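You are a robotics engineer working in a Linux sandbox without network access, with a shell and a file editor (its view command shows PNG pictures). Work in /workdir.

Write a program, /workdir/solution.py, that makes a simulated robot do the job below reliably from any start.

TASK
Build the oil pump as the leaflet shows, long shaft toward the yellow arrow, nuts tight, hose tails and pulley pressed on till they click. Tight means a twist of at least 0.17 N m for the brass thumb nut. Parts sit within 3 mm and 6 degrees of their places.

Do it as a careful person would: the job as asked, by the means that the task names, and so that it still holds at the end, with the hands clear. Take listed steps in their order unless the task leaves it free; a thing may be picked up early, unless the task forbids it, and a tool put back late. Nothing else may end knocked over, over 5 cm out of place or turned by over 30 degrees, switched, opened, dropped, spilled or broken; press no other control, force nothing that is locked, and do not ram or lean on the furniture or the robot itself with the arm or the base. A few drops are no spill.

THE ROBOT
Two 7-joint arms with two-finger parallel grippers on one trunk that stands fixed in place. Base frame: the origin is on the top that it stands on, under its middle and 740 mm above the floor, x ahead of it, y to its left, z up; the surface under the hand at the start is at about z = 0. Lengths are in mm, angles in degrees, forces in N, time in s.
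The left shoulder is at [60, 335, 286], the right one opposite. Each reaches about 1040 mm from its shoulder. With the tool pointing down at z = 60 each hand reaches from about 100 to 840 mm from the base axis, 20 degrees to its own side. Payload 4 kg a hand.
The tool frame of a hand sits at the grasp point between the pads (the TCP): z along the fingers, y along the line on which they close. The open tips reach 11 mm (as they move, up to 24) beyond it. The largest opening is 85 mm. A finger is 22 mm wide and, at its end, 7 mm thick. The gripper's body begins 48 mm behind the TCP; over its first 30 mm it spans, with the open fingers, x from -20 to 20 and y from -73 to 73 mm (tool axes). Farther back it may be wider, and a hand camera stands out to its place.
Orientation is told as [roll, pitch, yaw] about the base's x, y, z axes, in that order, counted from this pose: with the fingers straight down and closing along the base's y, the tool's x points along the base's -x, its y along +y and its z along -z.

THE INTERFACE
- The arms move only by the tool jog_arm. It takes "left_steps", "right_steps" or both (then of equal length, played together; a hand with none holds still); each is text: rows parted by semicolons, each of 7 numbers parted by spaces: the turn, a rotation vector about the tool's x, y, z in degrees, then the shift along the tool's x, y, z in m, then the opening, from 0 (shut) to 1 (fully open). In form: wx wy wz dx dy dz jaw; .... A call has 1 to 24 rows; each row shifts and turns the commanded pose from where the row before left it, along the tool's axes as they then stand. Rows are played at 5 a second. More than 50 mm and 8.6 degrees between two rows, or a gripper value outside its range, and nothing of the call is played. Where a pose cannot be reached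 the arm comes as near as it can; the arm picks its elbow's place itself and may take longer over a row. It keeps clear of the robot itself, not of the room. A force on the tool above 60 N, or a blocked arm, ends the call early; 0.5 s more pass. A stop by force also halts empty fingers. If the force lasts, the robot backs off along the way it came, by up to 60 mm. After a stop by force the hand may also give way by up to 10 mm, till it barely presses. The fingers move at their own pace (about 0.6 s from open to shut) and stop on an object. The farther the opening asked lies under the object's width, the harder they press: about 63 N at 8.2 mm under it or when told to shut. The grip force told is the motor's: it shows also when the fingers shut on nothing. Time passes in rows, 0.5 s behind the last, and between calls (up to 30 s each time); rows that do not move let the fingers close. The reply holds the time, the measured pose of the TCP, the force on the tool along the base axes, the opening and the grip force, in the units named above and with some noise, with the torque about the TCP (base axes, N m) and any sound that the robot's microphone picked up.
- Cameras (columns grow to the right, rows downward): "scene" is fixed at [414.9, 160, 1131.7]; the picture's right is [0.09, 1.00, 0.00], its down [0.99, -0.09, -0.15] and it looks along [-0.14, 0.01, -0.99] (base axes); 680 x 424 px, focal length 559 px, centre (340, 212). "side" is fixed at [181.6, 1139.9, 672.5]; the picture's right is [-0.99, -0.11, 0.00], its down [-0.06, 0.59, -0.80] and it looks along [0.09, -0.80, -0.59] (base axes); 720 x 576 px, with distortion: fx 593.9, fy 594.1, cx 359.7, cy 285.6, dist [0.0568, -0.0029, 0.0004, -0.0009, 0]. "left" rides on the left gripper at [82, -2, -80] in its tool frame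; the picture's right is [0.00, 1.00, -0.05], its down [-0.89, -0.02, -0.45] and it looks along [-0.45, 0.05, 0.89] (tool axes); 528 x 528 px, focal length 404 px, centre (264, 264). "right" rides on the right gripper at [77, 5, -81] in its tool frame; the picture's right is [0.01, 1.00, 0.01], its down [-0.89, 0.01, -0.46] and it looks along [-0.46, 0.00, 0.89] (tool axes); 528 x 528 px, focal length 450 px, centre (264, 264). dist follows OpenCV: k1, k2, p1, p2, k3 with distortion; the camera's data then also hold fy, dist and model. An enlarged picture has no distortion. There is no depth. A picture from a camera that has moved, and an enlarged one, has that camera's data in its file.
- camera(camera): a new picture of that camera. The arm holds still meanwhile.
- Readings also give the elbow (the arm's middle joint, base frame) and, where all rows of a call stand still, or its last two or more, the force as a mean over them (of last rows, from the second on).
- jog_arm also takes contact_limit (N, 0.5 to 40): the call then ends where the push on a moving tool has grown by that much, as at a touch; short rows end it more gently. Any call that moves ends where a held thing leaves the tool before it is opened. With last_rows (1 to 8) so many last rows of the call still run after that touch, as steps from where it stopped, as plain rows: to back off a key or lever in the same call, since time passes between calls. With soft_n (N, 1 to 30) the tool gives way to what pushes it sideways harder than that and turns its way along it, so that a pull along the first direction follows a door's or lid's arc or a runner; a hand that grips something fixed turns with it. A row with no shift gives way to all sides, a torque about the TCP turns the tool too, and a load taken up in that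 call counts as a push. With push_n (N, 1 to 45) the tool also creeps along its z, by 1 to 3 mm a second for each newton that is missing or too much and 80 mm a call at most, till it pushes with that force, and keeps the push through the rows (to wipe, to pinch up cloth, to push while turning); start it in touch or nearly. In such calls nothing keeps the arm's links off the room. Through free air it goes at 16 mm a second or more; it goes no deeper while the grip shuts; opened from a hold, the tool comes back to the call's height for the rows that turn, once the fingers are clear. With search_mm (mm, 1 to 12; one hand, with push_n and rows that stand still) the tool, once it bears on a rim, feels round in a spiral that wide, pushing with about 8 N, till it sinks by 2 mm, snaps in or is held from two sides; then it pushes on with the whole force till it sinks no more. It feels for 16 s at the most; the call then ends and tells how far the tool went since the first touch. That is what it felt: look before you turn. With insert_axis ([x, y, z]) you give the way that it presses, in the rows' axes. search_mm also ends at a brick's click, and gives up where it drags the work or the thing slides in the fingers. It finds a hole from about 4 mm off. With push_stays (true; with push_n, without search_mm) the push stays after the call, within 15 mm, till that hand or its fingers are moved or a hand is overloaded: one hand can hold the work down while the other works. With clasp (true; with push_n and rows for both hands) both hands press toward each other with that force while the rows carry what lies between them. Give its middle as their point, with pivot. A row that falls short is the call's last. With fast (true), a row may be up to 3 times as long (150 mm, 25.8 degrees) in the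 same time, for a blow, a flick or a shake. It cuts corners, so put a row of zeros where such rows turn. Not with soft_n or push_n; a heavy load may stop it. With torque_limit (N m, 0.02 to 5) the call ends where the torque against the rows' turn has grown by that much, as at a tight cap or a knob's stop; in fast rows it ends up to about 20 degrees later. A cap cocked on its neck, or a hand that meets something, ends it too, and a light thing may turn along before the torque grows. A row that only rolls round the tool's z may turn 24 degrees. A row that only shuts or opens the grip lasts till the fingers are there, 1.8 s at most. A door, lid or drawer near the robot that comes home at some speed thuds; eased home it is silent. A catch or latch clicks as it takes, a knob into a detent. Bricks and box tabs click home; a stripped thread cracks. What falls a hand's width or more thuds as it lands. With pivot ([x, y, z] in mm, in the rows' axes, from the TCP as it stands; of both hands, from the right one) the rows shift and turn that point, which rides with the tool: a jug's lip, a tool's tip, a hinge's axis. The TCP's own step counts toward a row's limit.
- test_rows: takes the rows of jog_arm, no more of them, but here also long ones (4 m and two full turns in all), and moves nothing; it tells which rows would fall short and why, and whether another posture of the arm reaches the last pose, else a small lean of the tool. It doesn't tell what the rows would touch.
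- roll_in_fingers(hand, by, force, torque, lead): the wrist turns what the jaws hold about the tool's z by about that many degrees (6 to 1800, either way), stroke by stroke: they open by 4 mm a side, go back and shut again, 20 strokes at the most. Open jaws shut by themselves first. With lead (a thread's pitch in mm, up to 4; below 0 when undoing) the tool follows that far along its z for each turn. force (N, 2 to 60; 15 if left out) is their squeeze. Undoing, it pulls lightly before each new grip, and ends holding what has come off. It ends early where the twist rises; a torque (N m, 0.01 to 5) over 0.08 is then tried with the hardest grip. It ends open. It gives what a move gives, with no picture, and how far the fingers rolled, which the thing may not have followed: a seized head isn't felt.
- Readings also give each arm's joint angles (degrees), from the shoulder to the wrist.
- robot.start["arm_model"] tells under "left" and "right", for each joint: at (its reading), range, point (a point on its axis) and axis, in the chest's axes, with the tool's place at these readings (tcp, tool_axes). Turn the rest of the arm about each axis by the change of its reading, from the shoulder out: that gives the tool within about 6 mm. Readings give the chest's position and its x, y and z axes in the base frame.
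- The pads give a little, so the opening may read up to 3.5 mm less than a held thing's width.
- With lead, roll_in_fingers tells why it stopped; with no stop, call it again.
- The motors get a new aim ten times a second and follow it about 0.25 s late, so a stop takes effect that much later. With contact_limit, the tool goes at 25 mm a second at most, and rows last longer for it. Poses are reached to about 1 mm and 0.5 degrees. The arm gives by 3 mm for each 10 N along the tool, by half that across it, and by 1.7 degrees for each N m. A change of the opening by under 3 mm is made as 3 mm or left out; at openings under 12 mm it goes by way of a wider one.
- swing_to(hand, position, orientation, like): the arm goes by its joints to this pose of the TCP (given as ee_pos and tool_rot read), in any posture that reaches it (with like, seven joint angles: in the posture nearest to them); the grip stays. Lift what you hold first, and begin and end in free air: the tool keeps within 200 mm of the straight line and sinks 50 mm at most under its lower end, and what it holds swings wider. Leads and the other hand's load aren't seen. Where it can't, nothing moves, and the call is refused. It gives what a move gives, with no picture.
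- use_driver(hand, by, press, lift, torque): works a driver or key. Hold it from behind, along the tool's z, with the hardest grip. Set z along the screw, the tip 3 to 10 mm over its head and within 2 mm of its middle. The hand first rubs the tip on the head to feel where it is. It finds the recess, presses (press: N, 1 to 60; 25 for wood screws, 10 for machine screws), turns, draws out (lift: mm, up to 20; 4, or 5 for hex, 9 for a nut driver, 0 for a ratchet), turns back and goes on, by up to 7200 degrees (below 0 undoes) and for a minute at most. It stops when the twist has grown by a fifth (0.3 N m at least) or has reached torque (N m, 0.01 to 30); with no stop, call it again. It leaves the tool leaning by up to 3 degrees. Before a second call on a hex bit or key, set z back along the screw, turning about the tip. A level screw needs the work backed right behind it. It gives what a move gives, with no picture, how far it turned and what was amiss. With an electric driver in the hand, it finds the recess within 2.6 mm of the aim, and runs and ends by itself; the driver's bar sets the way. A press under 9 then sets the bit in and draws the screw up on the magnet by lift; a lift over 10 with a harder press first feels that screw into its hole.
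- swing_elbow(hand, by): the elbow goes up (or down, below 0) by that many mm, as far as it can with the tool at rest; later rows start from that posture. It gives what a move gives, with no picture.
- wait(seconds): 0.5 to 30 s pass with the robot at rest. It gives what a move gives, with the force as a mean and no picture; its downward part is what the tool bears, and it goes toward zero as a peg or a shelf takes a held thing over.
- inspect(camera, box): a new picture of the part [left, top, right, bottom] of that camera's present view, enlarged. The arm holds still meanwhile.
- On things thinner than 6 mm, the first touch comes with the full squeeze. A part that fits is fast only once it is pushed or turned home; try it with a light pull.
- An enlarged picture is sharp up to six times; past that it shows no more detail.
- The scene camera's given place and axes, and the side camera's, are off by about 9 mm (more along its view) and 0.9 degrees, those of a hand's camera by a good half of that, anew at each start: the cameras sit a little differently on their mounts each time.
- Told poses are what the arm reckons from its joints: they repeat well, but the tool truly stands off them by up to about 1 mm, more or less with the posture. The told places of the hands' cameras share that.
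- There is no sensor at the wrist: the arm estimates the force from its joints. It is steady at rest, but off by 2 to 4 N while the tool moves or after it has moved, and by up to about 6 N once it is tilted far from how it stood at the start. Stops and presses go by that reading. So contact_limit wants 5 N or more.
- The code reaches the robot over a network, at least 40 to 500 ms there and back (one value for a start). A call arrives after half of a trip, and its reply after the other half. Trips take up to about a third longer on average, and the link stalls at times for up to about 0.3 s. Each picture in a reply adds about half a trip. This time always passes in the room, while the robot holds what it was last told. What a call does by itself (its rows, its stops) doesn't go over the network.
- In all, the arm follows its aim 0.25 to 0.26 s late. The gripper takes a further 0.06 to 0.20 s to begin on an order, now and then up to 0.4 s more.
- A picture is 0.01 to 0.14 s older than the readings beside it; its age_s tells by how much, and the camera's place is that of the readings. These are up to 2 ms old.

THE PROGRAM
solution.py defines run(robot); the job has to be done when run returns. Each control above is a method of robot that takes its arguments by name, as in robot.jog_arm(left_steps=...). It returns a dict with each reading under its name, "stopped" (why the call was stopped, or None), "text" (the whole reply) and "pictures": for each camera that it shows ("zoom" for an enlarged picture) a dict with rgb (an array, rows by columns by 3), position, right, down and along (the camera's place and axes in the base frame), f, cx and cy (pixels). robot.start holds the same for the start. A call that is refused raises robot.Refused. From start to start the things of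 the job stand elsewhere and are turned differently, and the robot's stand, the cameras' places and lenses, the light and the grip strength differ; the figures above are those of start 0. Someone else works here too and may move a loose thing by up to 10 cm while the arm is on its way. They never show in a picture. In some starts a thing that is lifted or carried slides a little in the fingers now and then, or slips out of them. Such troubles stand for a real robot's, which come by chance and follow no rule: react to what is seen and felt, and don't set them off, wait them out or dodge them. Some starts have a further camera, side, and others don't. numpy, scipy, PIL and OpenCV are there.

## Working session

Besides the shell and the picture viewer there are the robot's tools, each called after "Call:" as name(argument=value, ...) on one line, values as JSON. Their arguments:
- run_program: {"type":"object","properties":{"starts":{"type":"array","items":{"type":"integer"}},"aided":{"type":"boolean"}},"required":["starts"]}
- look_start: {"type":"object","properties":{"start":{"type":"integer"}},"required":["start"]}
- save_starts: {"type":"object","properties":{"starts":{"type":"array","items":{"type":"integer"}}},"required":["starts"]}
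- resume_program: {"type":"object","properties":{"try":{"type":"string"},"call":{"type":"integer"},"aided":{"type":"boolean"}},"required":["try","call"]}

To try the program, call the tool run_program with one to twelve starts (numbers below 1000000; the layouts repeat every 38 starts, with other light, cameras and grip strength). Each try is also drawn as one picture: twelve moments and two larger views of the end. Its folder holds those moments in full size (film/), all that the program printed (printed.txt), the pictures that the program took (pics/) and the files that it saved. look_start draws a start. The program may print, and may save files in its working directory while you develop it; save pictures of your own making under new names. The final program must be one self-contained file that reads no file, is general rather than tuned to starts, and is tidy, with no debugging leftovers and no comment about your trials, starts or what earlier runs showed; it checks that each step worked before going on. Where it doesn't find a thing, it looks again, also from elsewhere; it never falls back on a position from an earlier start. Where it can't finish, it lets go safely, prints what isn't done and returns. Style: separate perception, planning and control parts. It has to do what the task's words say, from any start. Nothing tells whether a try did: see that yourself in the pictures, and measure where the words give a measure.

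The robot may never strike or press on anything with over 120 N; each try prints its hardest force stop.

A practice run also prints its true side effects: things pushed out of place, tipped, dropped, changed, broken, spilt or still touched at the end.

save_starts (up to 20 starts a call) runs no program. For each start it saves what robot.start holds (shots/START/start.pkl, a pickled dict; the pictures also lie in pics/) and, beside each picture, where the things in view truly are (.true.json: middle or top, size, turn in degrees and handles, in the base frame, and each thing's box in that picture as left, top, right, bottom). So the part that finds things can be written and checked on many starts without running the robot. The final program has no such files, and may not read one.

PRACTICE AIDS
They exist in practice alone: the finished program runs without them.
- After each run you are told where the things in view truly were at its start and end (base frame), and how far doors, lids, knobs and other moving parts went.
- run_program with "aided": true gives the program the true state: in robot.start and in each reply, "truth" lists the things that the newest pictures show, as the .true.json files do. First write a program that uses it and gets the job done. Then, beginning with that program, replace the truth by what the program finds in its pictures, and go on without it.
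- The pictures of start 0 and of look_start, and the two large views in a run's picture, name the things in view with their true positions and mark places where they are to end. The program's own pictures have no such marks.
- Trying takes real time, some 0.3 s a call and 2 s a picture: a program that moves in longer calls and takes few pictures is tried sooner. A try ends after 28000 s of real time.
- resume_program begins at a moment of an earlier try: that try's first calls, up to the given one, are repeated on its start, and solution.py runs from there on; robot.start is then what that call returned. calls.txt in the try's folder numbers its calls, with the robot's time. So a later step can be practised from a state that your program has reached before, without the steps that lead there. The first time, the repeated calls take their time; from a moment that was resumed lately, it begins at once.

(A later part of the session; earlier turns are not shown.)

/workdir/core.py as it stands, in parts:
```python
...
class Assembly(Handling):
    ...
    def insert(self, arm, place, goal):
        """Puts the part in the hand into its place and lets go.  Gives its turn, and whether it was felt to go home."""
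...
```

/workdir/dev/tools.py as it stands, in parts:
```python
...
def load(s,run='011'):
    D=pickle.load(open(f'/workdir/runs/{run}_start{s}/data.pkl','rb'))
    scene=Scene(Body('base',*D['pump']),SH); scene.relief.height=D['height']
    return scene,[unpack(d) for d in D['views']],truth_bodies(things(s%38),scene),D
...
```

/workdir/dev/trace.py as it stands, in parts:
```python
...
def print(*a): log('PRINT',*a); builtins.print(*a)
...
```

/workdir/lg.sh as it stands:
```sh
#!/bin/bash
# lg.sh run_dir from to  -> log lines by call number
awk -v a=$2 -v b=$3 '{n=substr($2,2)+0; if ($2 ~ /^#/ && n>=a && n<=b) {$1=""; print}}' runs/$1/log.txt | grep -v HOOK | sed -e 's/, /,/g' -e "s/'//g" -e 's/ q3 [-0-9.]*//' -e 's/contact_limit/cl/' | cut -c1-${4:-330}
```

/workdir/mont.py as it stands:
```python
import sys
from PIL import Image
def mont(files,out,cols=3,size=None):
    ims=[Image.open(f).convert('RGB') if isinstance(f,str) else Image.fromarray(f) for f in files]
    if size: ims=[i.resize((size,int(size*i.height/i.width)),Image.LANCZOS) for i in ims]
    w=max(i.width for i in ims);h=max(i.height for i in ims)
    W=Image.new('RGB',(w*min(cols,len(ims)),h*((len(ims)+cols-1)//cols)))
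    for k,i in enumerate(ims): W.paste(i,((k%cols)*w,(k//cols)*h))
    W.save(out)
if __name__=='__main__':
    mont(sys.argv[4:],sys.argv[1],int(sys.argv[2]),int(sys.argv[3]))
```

```bash
cd /workdir; ls runs/027_start1141 | grep -v -E "^(d[0-9]|k[0-9]|s[0-9])"; for r in 020_start47 026_start91 026_start96 019_start5; do echo == $r; grep -E "=====|PRINT|felt|seated|HOOK|recognise" runs/$r/log.txt | tail -14 | cut -c1-200; done; ./lg.sh 027_start1141 648 672 220
```

```text
calls.pkl
calls.txt
film
film.png
log.txt
pics
printed.txt
solution.py
start.pkl
== 020_start47
2974 #936 seated hose tail [ 0.02 -0.15 -0.12] [ 0.28 -0.09 -0.96] score 0.798
2974 #936 ===== hose tail (0, -32)
3003 #943 recognise hose tail -> hose tail [ 0.63  0.18 -0.  ] ang 1.662 tilt 95.724 score 0.702
3019 #952 PRINT Trying again: the hose tail slipped out of the fingers.
3056 #962 recognise hose tail -> hose tail [-0.81 -0.51  0.  ] ang 0.396 tilt 96.172 score 0.84
3092 #977 recognise hose tail -> hose tail [ 0.01  0.03 -0.  ] ang 0.517 tilt 96.145 score 0.748
3165 #998 seated hose tail [ 0.02 -0.16  0.  ] [ 0.37 -0.1   0.83] score 0.703
3165 #998 ===== pulley (18, 0)
3170 #1000 recognise pulley -> pulley [-1.94  0.42  0.03] ang 0.051 tilt 0.0 score 0.825
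3186 #1009 PRINT Trying again: the belt pulley slipped out of the fingers.
3206 #1021 recognise pulley -> pulley [1.21 0.1  0.01] ang 0.007 tilt 0.0 score 0.793
3258 #1046 seated pulley [-0.17  0.09  0.59] [-0.11 -0.29 -0.05] score 0.711
3307 #1059 felt rise 0.431
3307 #1059 PRINT The oil pump is built.
== 026_start91
3006 #969 ===== hose tail (0, -32)
3050 #974 recognise hose tail -> hose tail [ 0.7  -0.06 -0.  ] ang 0.597 tilt 95.443 score 0.799
3068 #983 PRINT Trying again: the hose tail slipped out of the fingers.
3110 #1009 recognise hose tail -> hose tail [-1.06  0.02  0.  ] ang 0.558 tilt 96.334 score 0.805
3186 #1032 seated hose tail [-0.08 -0.08  0.06] [ 0.14 -0.07  0.88] score 0.785
3186 #1032 ===== pulley (18, 0)
3191 #1035 recognise pulley -> pulley [-1.24  0.43  0.04] ang 0.066 tilt 0.001 score 0.874
3203 #1044 PRINT Trying again: the belt pulley slipped out of the fingers.
3218 #1053 recognise pulley -> pulley [-0.76 -0.39 -0.04] ang 0.062 tilt 0.001 score 0.84
3228 #1060 PRINT Trying again: the belt pulley slipped out of the fingers.
3245 #1072 recognise pulley -> pulley [-1.09 -0.44  0.04] ang 0.06 tilt 0.0 score 0.851
3311 #1094 seated pulley [0.27 0.04 1.2 ] [-0.08  0.4  -0.02] score 0.718
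3331 #1106 felt rise 1.173
3331 #1106 PRINT The oil pump is built.
== 026_start96
4102 #1621 recognise hose tail -> hose tail [0.58 0.68 0.  ] ang 28.698 tilt 0.0 score 0.35
4106 #1626 PRINT Trying again: the hose tail was not gripped.
4177 #1662 recognise hose tail -> hose tail [ 3.1  -1.97 -0.  ] ang 3.18 tilt 95.779 score 0.211
4177 #1662 PRINT Trying again: the hose tail was not where it had been.
4332 #1794 recognise hose tail -> hose tail [ 0.16 -0.66 -0.  ] ang 0.139 tilt 0.0 score 0.34
4337 #1799 PRINT Trying again: the hose tail was not gripped.
4495 #1929 recognise hose tail -> hose tail [ 1.26 -1.76  0.  ] ang 0.181 tilt 0.0 score 0.375
4500 #1934 PRINT Trying again: the hose tail was not gripped.
4670 #2067 recognise hose tail -> hose tail [-29.96  28.95   1.19] ang 33.857 tilt 95.946 score 0.168
4670 #2067 PRINT Trying again: the hose tail was not where it had been.
4806 #2195 recognise hose tail -> hose tail [-0.07 -1.16 -0.  ] ang 0.881 tilt 0.0 score 0.368
4811 #2200 PRINT Trying again: the hose tail was not gripped.
4947 #2325 recognise hose tail -> hose tail [ 1.27  0.5  -0.  ] ang 28.474 tilt 0.001 score 0.347
4952 #2330 PRINT Trying again: the hose tail was not gripped.
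== 019_start5
2020 #637 seated hose tail [0.02 0.05 0.1 ] [-0.07  0.04 -0.24] score 0.642
2020 #637 ===== hose tail (0, -32)
2021 #637 PRINT Trying again: no hose tail was within reach.
2033 #644 PRINT Trying again: no hose tail was within reach.
2047 #653 PRINT Trying again: no hose tail was within reach.
2058 #660 PRINT Trying again: no hose tail was within reach.
2074 #669 PRINT Trying again: no hose tail was within reach.
2086 #676 PRINT Trying again: no hose tail was within reach.
2096 #683 PRINT Trying again: no hose tail was within reach.
2107 #690 PRINT Trying again: no hose tail was within reach.
2126 #699 recognise hose tail -> hose tail [-0.26  0.11  0.  ] ang 0.791 tilt 95.951 score 0.712
2134 #703 PRINT Trying again: the hose tail was not gripped.
2143 #710 PRINT Trying again: no hose tail was within reach.
2143 #710 PRINT Stopped: no hose tail was within reach 2
 #648 pump [0.06 0.16 0.14] score 0.641
 #648 seated hose tail [ 0.01 -0.06 0.08] [ 0.13 -0.05 0.06] score 0.726
 #648 ===== pulley (18,0)
 #648 chosen right cost 68.188 direct True open 59.145 width 45.145 tilt 30.0 [150.84 -84.8 5.38]
 #649 jog_ l 3 t 1619.6 [360.5,112.0,262.0] [1.1,-59.9,-126.5] F [-0.6,-2.0,-0.5] M [-0.19,0.04,-0.16] o 19.1 0.1
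 #650 swin l 1 {position: [389.19,520.0,370.0],orientation: [0.0,0.0,-150.0],like: [-30.2,9.1,0.0,84.9,-0.0,86.0,0.2]} t 1623.9 [389.2,519.7,370.2] [-0.1,-0.3,-150.0] F [0.6,0.0,-0.4] M [-0.13,0.23,0.05] o 19.1 0.1
 #651 jog_ l 3 t 1625.5 [389.2,519.7,370.1] [-0.1,-0.3,-150.0] F [0.6,0.0,-0.3] M [-0.14,0.23,0.05] o 19.1 0.0
 #652 jog_ r 22 t 1630.7 [185.3,-50.6,99.7] [0.0,-30.1,-134.8] F [0.6,0.0,0.8] M [-0.17,-0.06,-0.24] o 59.6 0.0
 #653 recognise pulley -> pulley [-1.06 -1.22 0.05] ang 0.041 tilt 0.002 score 0.908
 #654 jog_ r 2 {cl: 12} t 1633.6 [172.3,-64.3,68.7] [0.0,-30.1,-134.9] F [-0.6,-1.2,-0.8] M [0.06,0.07,-0.28] o 59.6 0.0
 #655 jog_ r 12 {cl: 9} t 1636.8 [152.6,-83.5,20.8] [0.0,-30.1,-134.9] F [0.8,-0.2,-0.1] M [-0.1,0.07,-0.09] o 59.6 0.1
 #656 jog_ r 1 t 1638.8 [152.9,-83.4,21.0] [-0.1,-30.0,-134.9] F [0.8,-0.3,0.1] M [-0.09,0.08,-0.09] o 43.9 87.2
 #657 held False [ 0.52 0.13 -1.54] [0. 0.11 0.05] score 0.726
 #657 held False [ 1.01 0.21 -1.8 ] [0.01 0.11 0.06] score 0.723
 #658 jog_ r 6 t 1641.3 [153.3,-83.8,46.0] [-0.1,-30.0,-134.9] F [0.6,0.6,-1.9] M [-0.17,0.05,-0.3] o 43.9 87.4
 #659 jog_ r 12 t 1644.0 [275.3,77.5,141.0] [0.3,-28.5,173.7] F [-1.5,-0.9,0.7] M [0.0,-0.17,-0.22] o 0.0 29.2 stopped in row 9 (right hand): the held thing left the tool =M
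 #660 jog_ r 1 t 1645.0 [275.3,77.4,140.8] [0.3,-28.5,173.7] F [-1.4,-1.0,1.1] M [-0.01,-0.25,-0.24] o 0.0 62.3
 #660 PRINT Trying again: the belt pulley slipped out of the fingers.
 #661 jog_ r 4 t 1647.0 [274.9,77.0,287.1] [0.1,-28.2,173.8] F [-0.5,-1.0,-0.5] M [0.07,-0.19,-0.28] o 85.1 0.0
 #662 swin r 1 {position: [242.83,47.28,286.62],orientation: [-0.38,22.9,-124.23],like: [66.9,2.2,0.0,113.2,5.9,42.2,-14.6]} t 1650.4 [242.9,47.4,286.8] [-0.2,23.0,-124.3] F [-0.9,-1.9,-0.1] M [0.22,-0.14,-0.01] o 85.1 0
 #663 jog_ r 3 t 1651.9 [243.1,46.9,260.7] [-0.2,22.9,-124.4] F [-1.1,-2.3,1.2] M [0.27,-0.18,0.03] o 85.1 0.1
 #669 found [(bl,363,-127),(pu,226,44)]
 #669 chosen right cost 15.824 direct True open 59.145 width 45.145 tilt 0.0 [225.54 43.79 4.14]
 #670 jog_ r 10 t 1661.0 [224.8,43.6,109.9] [-0.1,0.0,-180.0] F [-0.8,-1.1,-0.8] M [0.04,-0.22,0.0] o 59.1 0.0
 #671 recognise pulley -> pulley [-0.18 0.12 -0.03] ang 0.053 tilt 0.001 score 0.866
 #672 jog_ r 2 {cl: 12} t 1664.1 [225.2,44.0,75.0] [0.0,0.0,-180.0] F [0.0,-1.2,-0.1] M [0.16,0.06,-0.01] o 59.1 0.0
```

```bash
cd /workdir; cat truthlib.py; python3 - <<'EOF'
import json,glob
for s in range(0,40):
    fs=sorted(glob.glob(f'shots/{s}/pics/*scene.true.json'))
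    if not fs: continue
    d=json.load(open(fs[0]))
    L=d if isinstance(d,list) else d.get('things',d)
    for t in L:
        if 'pulley' in str(t.get('name','')): print(s,t)
EOF
```

```text
import json,glob,pickle
def things(s):
    out=[]
    for f in sorted(glob.glob(f'/workdir/shots/{s}/pics/*.true.json')):
        for t in json.load(open(f))['things']:
            if not any(o['name']==t['name'] and o.get('centre')==t.get('centre') for o in out): out.append(t)
    return sorted(out,key=lambda t:t['name'])
def start(s): return pickle.load(open(f'/workdir/shots/{s}/start.pkl','rb'))
0 {'name': 'belt pulley', 'centre': [392.0, 90.0, 7.0], 'size': [46.0, 46.0, 15.0], 'yaw': -16.0, 'tilt': 0, 'foot_top_z': [0.0, 15.0], 'box': [283, 273, 307, 297]}
1 {'name': 'belt pulley', 'centre': [151.0, -86.0, 3.0], 'size': [45.0, 45.0, 15.0], 'yaw': 58.0, 'tilt': 0, 'foot_top_z': [-4.0, 11.0], 'box': [377, 247, 399, 268]}
2 {'name': 'belt pulley', 'centre': [364.0, 204.0, -1.0], 'size': [46.0, 46.0, 15.0], 'yaw': -104.0, 'tilt': 0, 'foot_top_z': [-9.0, 7.0], 'box': [203, 142, 223, 161]}
3 {'name': 'belt pulley', 'centre': [354.0, -205.0, 0.0], 'size': [47.0, 47.0, 16.0], 'yaw': -3.0, 'tilt': 0, 'foot_top_z': [-8.0, 8.0], 'box': [56, 271, 86, 296]}
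4 {'name': 'belt pulley', 'centre': [417.0, -137.0, 7.0], 'size': [46.0, 46.0, 15.0], 'yaw': 8.0, 'tilt': 0, 'foot_top_z': [-1.0, 15.0], 'box': [408, 145, 428, 165]}
5 {'name': 'belt pulley', 'centre': [637.0, -235.0, 6.0], 'size': [47.0, 47.0, 16.0], 'yaw': -174.0, 'tilt': 0, 'foot_top_z': [-2.0, 14.0], 'box': [415, 156, 433, 174]}
6 {'name': 'belt pulley', 'centre': [461.0, -88.0, -2.0], 'size': [45.0, 45.0, 15.0], 'yaw': -11.0, 'tilt': 0, 'foot_top_z': [-10.0, 5.0], 'box': [343, 101, 363, 122]}
7 {'name': 'belt pulley', 'centre': [309.0, 408.0, 1.0], 'size': [45.0, 45.0, 15.0], 'yaw': -97.0, 'tilt': 0, 'foot_top_z': [-7.0, 8.0], 'box': [154, 146, 176, 167]}
8 {'name': 'belt pulley', 'centre': [402.0, -158.0, -1.0], 'size': [45.0, 45.0, 15.0], 'yaw': -75.0, 'tilt': 0, 'foot_top_z': [-9.0, 6.0], 'box': [394, 164, 417, 188]}
9 {'name': 'belt pulley', 'centre': [480.0, -411.0, 1.0], 'size': [45.0, 45.0, 15.0], 'yaw': 34.0, 'tilt': 0, 'foot_top_z': [-7.0, 8.0], 'box': [446, 97, 465, 116]}
10 {'name': 'belt pulley', 'centre': [404.0, 32.0, -2.0], 'size': [48.0, 48.0, 16.0], 'yaw': 145.0, 'tilt': 0, 'foot_top_z': [-10.0, 6.0], 'box': [423, 153, 441, 171]}
11 {'name': 'belt pulley', 'centre': [137.0, -203.0, -1.0], 'size': [45.0, 45.0, 15.0], 'yaw': 47.0, 'tilt': 0, 'foot_top_z': [-8.0, 7.0], 'box': [381, 348, 405, 372]}
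12 {'name': 'belt pulley', 'centre': [129.0, 33.0, -1.0], 'size': [45.0, 45.0, 15.0], 'yaw': 37.0, 'tilt': 0, 'foot_top_z': [-8.0, 7.0], 'box': [338, 295, 362, 320]}
13 {'name': 'belt pulley', 'centre': [154.0, -265.0, 7.0], 'size': [47.0, 47.0, 16.0], 'yaw': 39.0, 'tilt': 0, 'foot_top_z': [-1.0, 15.0], 'box': [327, 204, 345, 223]}
14 {'name': 'belt pulley', 'centre': [406.0, -302.0, -1.0], 'size': [45.0, 45.0, 15.0], 'yaw': -122.0, 'tilt': 0, 'foot_top_z': [-8.0, 7.0], 'box': [199, 169, 217, 182]}
15 {'name': 'belt pulley', 'centre': [392.0, -329.0, 4.0], 'size': [46.0, 46.0, 15.0], 'yaw': 104.0, 'tilt': 0, 'foot_top_z': [-4.0, 12.0], 'box': [496, 135, 521, 158]}
16 {'name': 'belt pulley', 'centre': [338.0, -363.0, 0.0], 'size': [45.0, 45.0, 15.0], 'yaw': -12.0, 'tilt': 0, 'foot_top_z': [-7.0, 8.0], 'box': [465, 146, 484, 164]}
17 {'name': 'belt pulley', 'centre': [483.0, -237.0, 2.0], 'size': [47.0, 47.0, 16.0], 'yaw': 114.0, 'tilt': 0, 'foot_top_z': [-6.0, 10.0], 'box': [307, 32, 325, 52]}
18 {'name': 'belt pulley', 'centre': [865.0, -310.0, -1.0], 'size': [45.0, 45.0, 15.0], 'yaw': -46.0, 'tilt': 0, 'foot_top_z': [-8.0, 7.0], 'box': [432, 84, 451, 102]}
19 {'name': 'belt pulley', 'centre': [457.0, -426.0, 0.0], 'size': [45.0, 45.0, 15.0], 'yaw': -109.0, 'tilt': 0, 'foot_top_z': [-7.0, 8.0], 'box': [417, 102, 435, 120]}
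20 {'name': 'belt pulley', 'centre': [413.0, 364.0, 6.0], 'size': [47.0, 47.0, 16.0], 'yaw': 103.0, 'tilt': 0, 'foot_top_z': [-2.0, 14.0], 'box': [186, 129, 205, 147]}
21 {'name': 'belt pulley', 'centre': [424.0, 60.0, 5.0], 'size': [48.0, 48.0, 16.0], 'yaw': 177.0, 'tilt': 0, 'foot_top_z': [-3.0, 13.0], 'box': [283, 169, 309, 195]}
22 {'name': 'belt pulley', 'centre': [439.0, -424.0, 8.0], 'size': [46.0, 46.0, 15.0], 'yaw': 20.0, 'tilt': 0, 'foot_top_z': [0.0, 15.0], 'box': [423, 104, 440, 121]}
23 {'name': 'belt pulley', 'centre': [543.0, -310.0, 6.0], 'size': [46.0, 46.0, 15.0], 'yaw': -149.0, 'tilt': 0, 'foot_top_z': [-1.0, 14.0], 'box': [444, 87, 467, 109]}
24 {'name': 'belt pulley', 'centre': [409.0, 34.0, 0.0], 'size': [46.0, 46.0, 15.0], 'yaw': -21.0, 'tilt': 0, 'foot_top_z': [-7.0, 8.0], 'box': [324, 140, 344, 161]}
25 {'name': 'belt pulley', 'centre': [187.0, -397.0, 5.0], 'size': [46.0, 46.0, 15.0], 'yaw': -108.0, 'tilt': 0, 'foot_top_z': [-3.0, 13.0], 'box': [560, 359, 587, 385]}
26 {'name': 'belt pulley', 'centre': [137.0, -187.0, -2.0], 'size': [46.0, 46.0, 15.0], 'yaw': -157.0, 'tilt': 0, 'foot_top_z': [-9.0, 6.0], 'box': [458, 273, 484, 298]}
27 {'name': 'belt pulley', 'centre': [408.0, -30.0, -1.0], 'size': [47.0, 47.0, 16.0], 'yaw': 157.0, 'tilt': 0, 'foot_top_z': [-9.0, 7.0], 'box': [271, 205, 294, 228]}
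28 {'name': 'belt pulley', 'centre': [164.0, -525.0, 2.0], 'size': [46.0, 46.0, 15.0], 'yaw': 38.0, 'tilt': 0, 'foot_top_z': [-5.0, 10.0], 'box': [465, 161, 483, 171]}
29 {'name': 'belt pulley', 'centre': [412.0, -398.0, 6.0], 'size': [47.0, 47.0, 16.0], 'yaw': -86.0, 'tilt': 0, 'foot_top_z': [-2.0, 14.0], 'box': [489, 128, 511, 150]}
30 {'name': 'belt pulley', 'centre': [424.0, -56.0, -1.0], 'size': [47.0, 47.0, 16.0], 'yaw': -84.0, 'tilt': 0, 'foot_top_z': [-9.0, 7.0], 'box': [404, 128, 421, 145]}
31 {'name': 'belt pulley', 'centre': [396.0, -407.0, 4.0], 'size': [44.0, 44.0, 15.0], 'yaw': -118.0, 'tilt': 0, 'foot_top_z': [-4.0, 11.0], 'box': [438, 112, 458, 131]}
32 {'name': 'belt pulley', 'centre': [421.0, -178.0, 5.0], 'size': [47.0, 47.0, 16.0], 'yaw': 101.0, 'tilt': 0, 'foot_top_z': [-2.0, 13.0], 'box': [355, 140, 378, 164]}
33 {'name': 'belt pulley', 'centre': [90.0, -153.0, 4.0], 'size': [46.0, 46.0, 15.0], 'yaw': -153.0, 'tilt': 0, 'foot_top_z': [-4.0, 12.0], 'box': [316, 287, 337, 310]}
34 {'name': 'belt pulley', 'centre': [628.0, 149.0, -1.0], 'size': [48.0, 48.0, 16.0], 'yaw': -120.0, 'tilt': 0, 'foot_top_z': [-9.0, 7.0], 'box': [402, 123, 419, 141]}
35 {'name': 'belt pulley', 'centre': [493.0, -147.0, 2.0], 'size': [48.0, 48.0, 16.0], 'yaw': -5.0, 'tilt': 0, 'foot_top_z': [-6.0, 10.0], 'box': [419, 125, 437, 143]}
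36 {'name': 'belt pulley', 'centre': [376.0, 128.0, 5.0], 'size': [46.0, 46.0, 15.0], 'yaw': -31.0, 'tilt': 0, 'foot_top_z': [-3.0, 12.0], 'box': [283, 131, 301, 150]}
37 {'name': 'belt pulley', 'centre': [267.0, 362.0, 6.0], 'size': [45.0, 45.0, 15.0], 'yaw': -132.0, 'tilt': 0, 'foot_top_z': [-1.0, 14.0], 'box': [182, 154, 204, 175]}
38 {'name': 'belt pulley', 'centre': [392.0, 90.0, 7.0], 'size': [46.0, 46.0, 15.0], 'yaw': -16.0, 'tilt': 0, 'foot_top_z': [0.0, 15.0], 'box': [291, 279, 311, 299]}
39 {'name': 'belt pulley', 'centre': [151.0, -86.0, 3.0], 'size': [45.0, 45.0, 15.0], 'yaw': 58.0, 'tilt': 0, 'foot_top_z': [-4.0, 11.0], 'box': [377, 262, 400, 285]}
```

```bash
cd /workdir; grep -l "belt pulley slipped" runs/*/log.txt; grep -c "belt pulley slipped" $(grep -l "belt pulley slipped" runs/*/log.txt); ls runs/027_start1141/d6[5-9]*; ls runs/027_start1141/pics | tail -22; cat m.py; cat dev/trace.py
```

```text
runs/017_start1/log.txt
runs/017_start13/log.txt
runs/020_start44/log.txt
runs/020_start46/log.txt
runs/020_start47/log.txt
runs/020_start50/log.txt
runs/026_start82/log.txt
runs/026_start88/log.txt
runs/026_start91/log.txt
runs/027_start1141/log.txt
runs/017_start1/log.txt:1
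runs/017_start13/log.txt:1
runs/020_start44/log.txt:1
runs/020_start46/log.txt:1
runs/020_start47/log.txt:1
runs/020_start50/log.txt:1
runs/026_start82/log.txt:1
runs/026_start88/log.txt:1
runs/026_start91/log.txt:2
runs/027_start1141/log.txt:1
runs/027_start1141/d653_pulley_loose.jpg
runs/027_start1141/d657_pulley_held.jpg
runs/027_start1141/d669_watch.jpg
runs/027_start1141/d671_pulley_loose.jpg
runs/027_start1141/d675_pulley_held.jpg
runs/027_start1141/d678_pulley_held.jpg
runs/027_start1141/d680_pump.jpg
runs/027_start1141/d695_pulley_seat.jpg
runs/027_start1141/d695_pump.jpg
716_zoom.json
716_zoom.png
724_zoom.json
724_zoom.png
725_zoom.json
725_zoom.png
726_zoom.json
726_zoom.png
727_zoom.json
727_zoom.png
728_right.json
728_right.png
730_zoom.json
730_zoom.png
734_zoom.json
734_zoom.png
737_zoom.json
737_zoom.png
739_zoom.json
739_zoom.png
754_zoom.json
754_zoom.png
import sys,glob
from mont import mont
from PIL import Image
import numpy as np
fs=[f for a in sys.argv[3:] for f in sorted(glob.glob('runs/'+a))]
print(fs if len(fs)<5 else len(fs))
mont([np.array(Image.open(f).convert('RGB')) for f in fs],'v/a.png',int(sys.argv[1]),int(sys.argv[2]))
def pack(v): return dict(rgb=cv2.imencode('.png',v.rgb)[1],f=v.f,centre=v.centre,told=v.told,pose=v.pose,usable=np.packbits(v.usable))
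def pb(b): return (b.kind,b.pose,b.scale,b.score)
def keep(tag,v,**k): pickle.dump(dict(view=pack(v),**k),open('k%03d_%s.pkl'%(_n[0],tag.replace(' ','')),'wb'))
JOB=[None]
def hook(owner,name,before=None,after=None):
    g=owner if isinstance(owner,dict) else None; f=g[name] if g else getattr(owner,name)
    def w(*a,**k):
        t=time.time()
        try: before and before(*a,**k)
        except Exception: log('HOOK',traceback.format_exc())
        r=f(*a,**k)
        try: after and after(r,*a,**k)
        except Exception: log('HOOK',traceback.format_exc())
        return r
    if g: g[name]=w
    else: setattr(owner,name,w)
G=globals()
def rel(a,b): d=inverse(a)@b; return d[:3,3],turn_vector(d[:3,:3])
def st(): s=JOB[0].scene; return dict(pump=pb(s.pump),loose=[pb(b) for b in s.loose],fitted=dict(s.fitted),upset=set(s.upset))
def _rec(r,b,v,o): log('recognise',b.kind,'->',r.kind,r.middle-b.middle,'ang',gap(r.pose,b.pose)[1],'tilt',angle_between(r.axis,Z),'score',r.score); snap(b.kind+'_loose',v,[r],o); keep('loose',v,b=pb(b),r=pb(r),**st())
hook(G,'recognise',after=_rec)
_deep=[0]
def _held(r,b,v,o,tool,slid=False):
    if slid: _deep[0]=0
    if _deep[0]: return
    log('held',slid,(r.middle-b.middle)@tool[:3,:3],turn_vector(r.pose[:3,:3]@b.pose[:3,:3].T)@tool[:3,:3],'score',r.score); snap(b.kind+'_held',v,[r],o); keep('held',v,b=pb(b),r=pb(r),tool=tool,**st())
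hook(G,'measure_held',after=_held)
hook(G,'measure_carried',before=lambda *a:_deep.__setitem__(0,1),after=lambda *a:_held(*a,True))
hook(G,'measure_askew',after=lambda r,b,v,o:(log('askew',*rel(b.pose,r.pose),'score',r.score),snap('askew',v,[r],o)))
def _pump(r,p,v,o): log('pump',p.local(r.pose[:3,3]),'score',r.score); snap('pump',v,[r],o)
hook(G,'measure_pump',after=_pump)
def _seat(r,b,v,o): log('seated',b.kind,*rel(b.pose,r.pose),'score',r.score); snap(b.kind+'_seat',v,[r],o); keep('seat',v,b=pb(b),r=pb(r),**st())
hook(G,'measure_seated',after=_seat)
hook(Finder,'update',before=lambda f:keep('watch',f.view,height=f.scene.relief.height.astype(np.int16),**st()),after=lambda r,f:(log('found',[(b.kind[:2],*b.middle[:2].round().astype(int).tolist()) for b in f.scene.loose]),snap('watch',f.view,f.scene.loose)))
hook(Workcell,'calibrate',after=lambda r,c,a,s:log('calibrated',a.hand,c.scene.pump.pose[:3,3],heading(c.scene.pump.pose[:,0]),c.scene.pump.scale,c.scene.pump.score))
def _fit(j,kind,place):
    log('=====',kind,place)
    arms={h:{k:v for k,v in vars(a).items() if k not in('robot','kinematics','lens','load')} for h,a in j.arms.items()}
    pickle.dump(dict(arms=arms,last=j.last_used.hand,height=j.scene.relief.height.astype(np.int16),bench=j.scene.relief.bench,n=_n[0],**st()),open('s%03d_%s.pkl'%(_n[0],kind.replace(' ','')),'wb'))
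hook(Assembly,'fit',before=_fit)
hook(Handling,'choose',after=lambda r,j,k,p:log('chosen',r[1].arm.hand,'cost',r[1].cost,'direct',r[1].direct,'open',r[1].opening,'width',r[1].width,'tilt',angle_between(r[1].tool[:3,2],-Z),r[0].middle))
hook(Assembly,'lower_in',after=lambda r,j,a,*_:log('lowered',r,j.scene.pump.local(a.held().pose[:3,3])))
hook(Assembly,'press_on',after=lambda r,*_:log('felt rise',r))
hook(Handling,'drag_free',before=lambda *_:log('DRAG'))
hook(Handling,'put_down',before=lambda *_:log('put down'))
def print(*a): log('PRINT',*a); builtins.print(*a)
def run(robot):
    try:
        pickle.dump(robot.start,open('start.pkl','wb'))
        robot=Spy(robot); job=JOB[0]=Assembly(robot)
        try: job.build(); print('The oil pump is built.')
        except (Setback,robot.Refused) as e: print('Stopped:',e,len(job.unfinished()))
        job.clear_hands()
    except Exception: log(traceback.format_exc()); builtins.print('CRASH')
```

```bash
cd /workdir; cat > dev/q19.py <<'EOF'
import pickle,sys,glob,cv2,numpy as np
sys.path.insert(0,'/workdir')
from mont import mont
fs=[f for a in sys.argv[3:] for f in sorted(glob.glob('/workdir/runs/'+a))]
ims=[cv2.imdecode(pickle.load(open(f,'rb'))['view']['rgb'],1) for f in fs]
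print([i.shape for i in ims])
mont(ims,'/workdir/v/a.png',int(sys.argv[1]),int(sys.argv[2]))
EOF
python3 dev/q19.py 3 600 '027_start1141/k653_loose.pkl' '027_start1141/k657_held.pkl' '027_start1141/k671_loose.pkl' '027_start1141/k675_held.pkl' '027_start1141/k695_seat.pkl' "027_start1144/$(ls runs/027_start1144 | grep seat.pkl | tail -1)"
```

```text
[(528, 528, 3), (528, 528, 3), (528, 528, 3), (528, 528, 3), (528, 528, 3), (528, 528, 3)]
```

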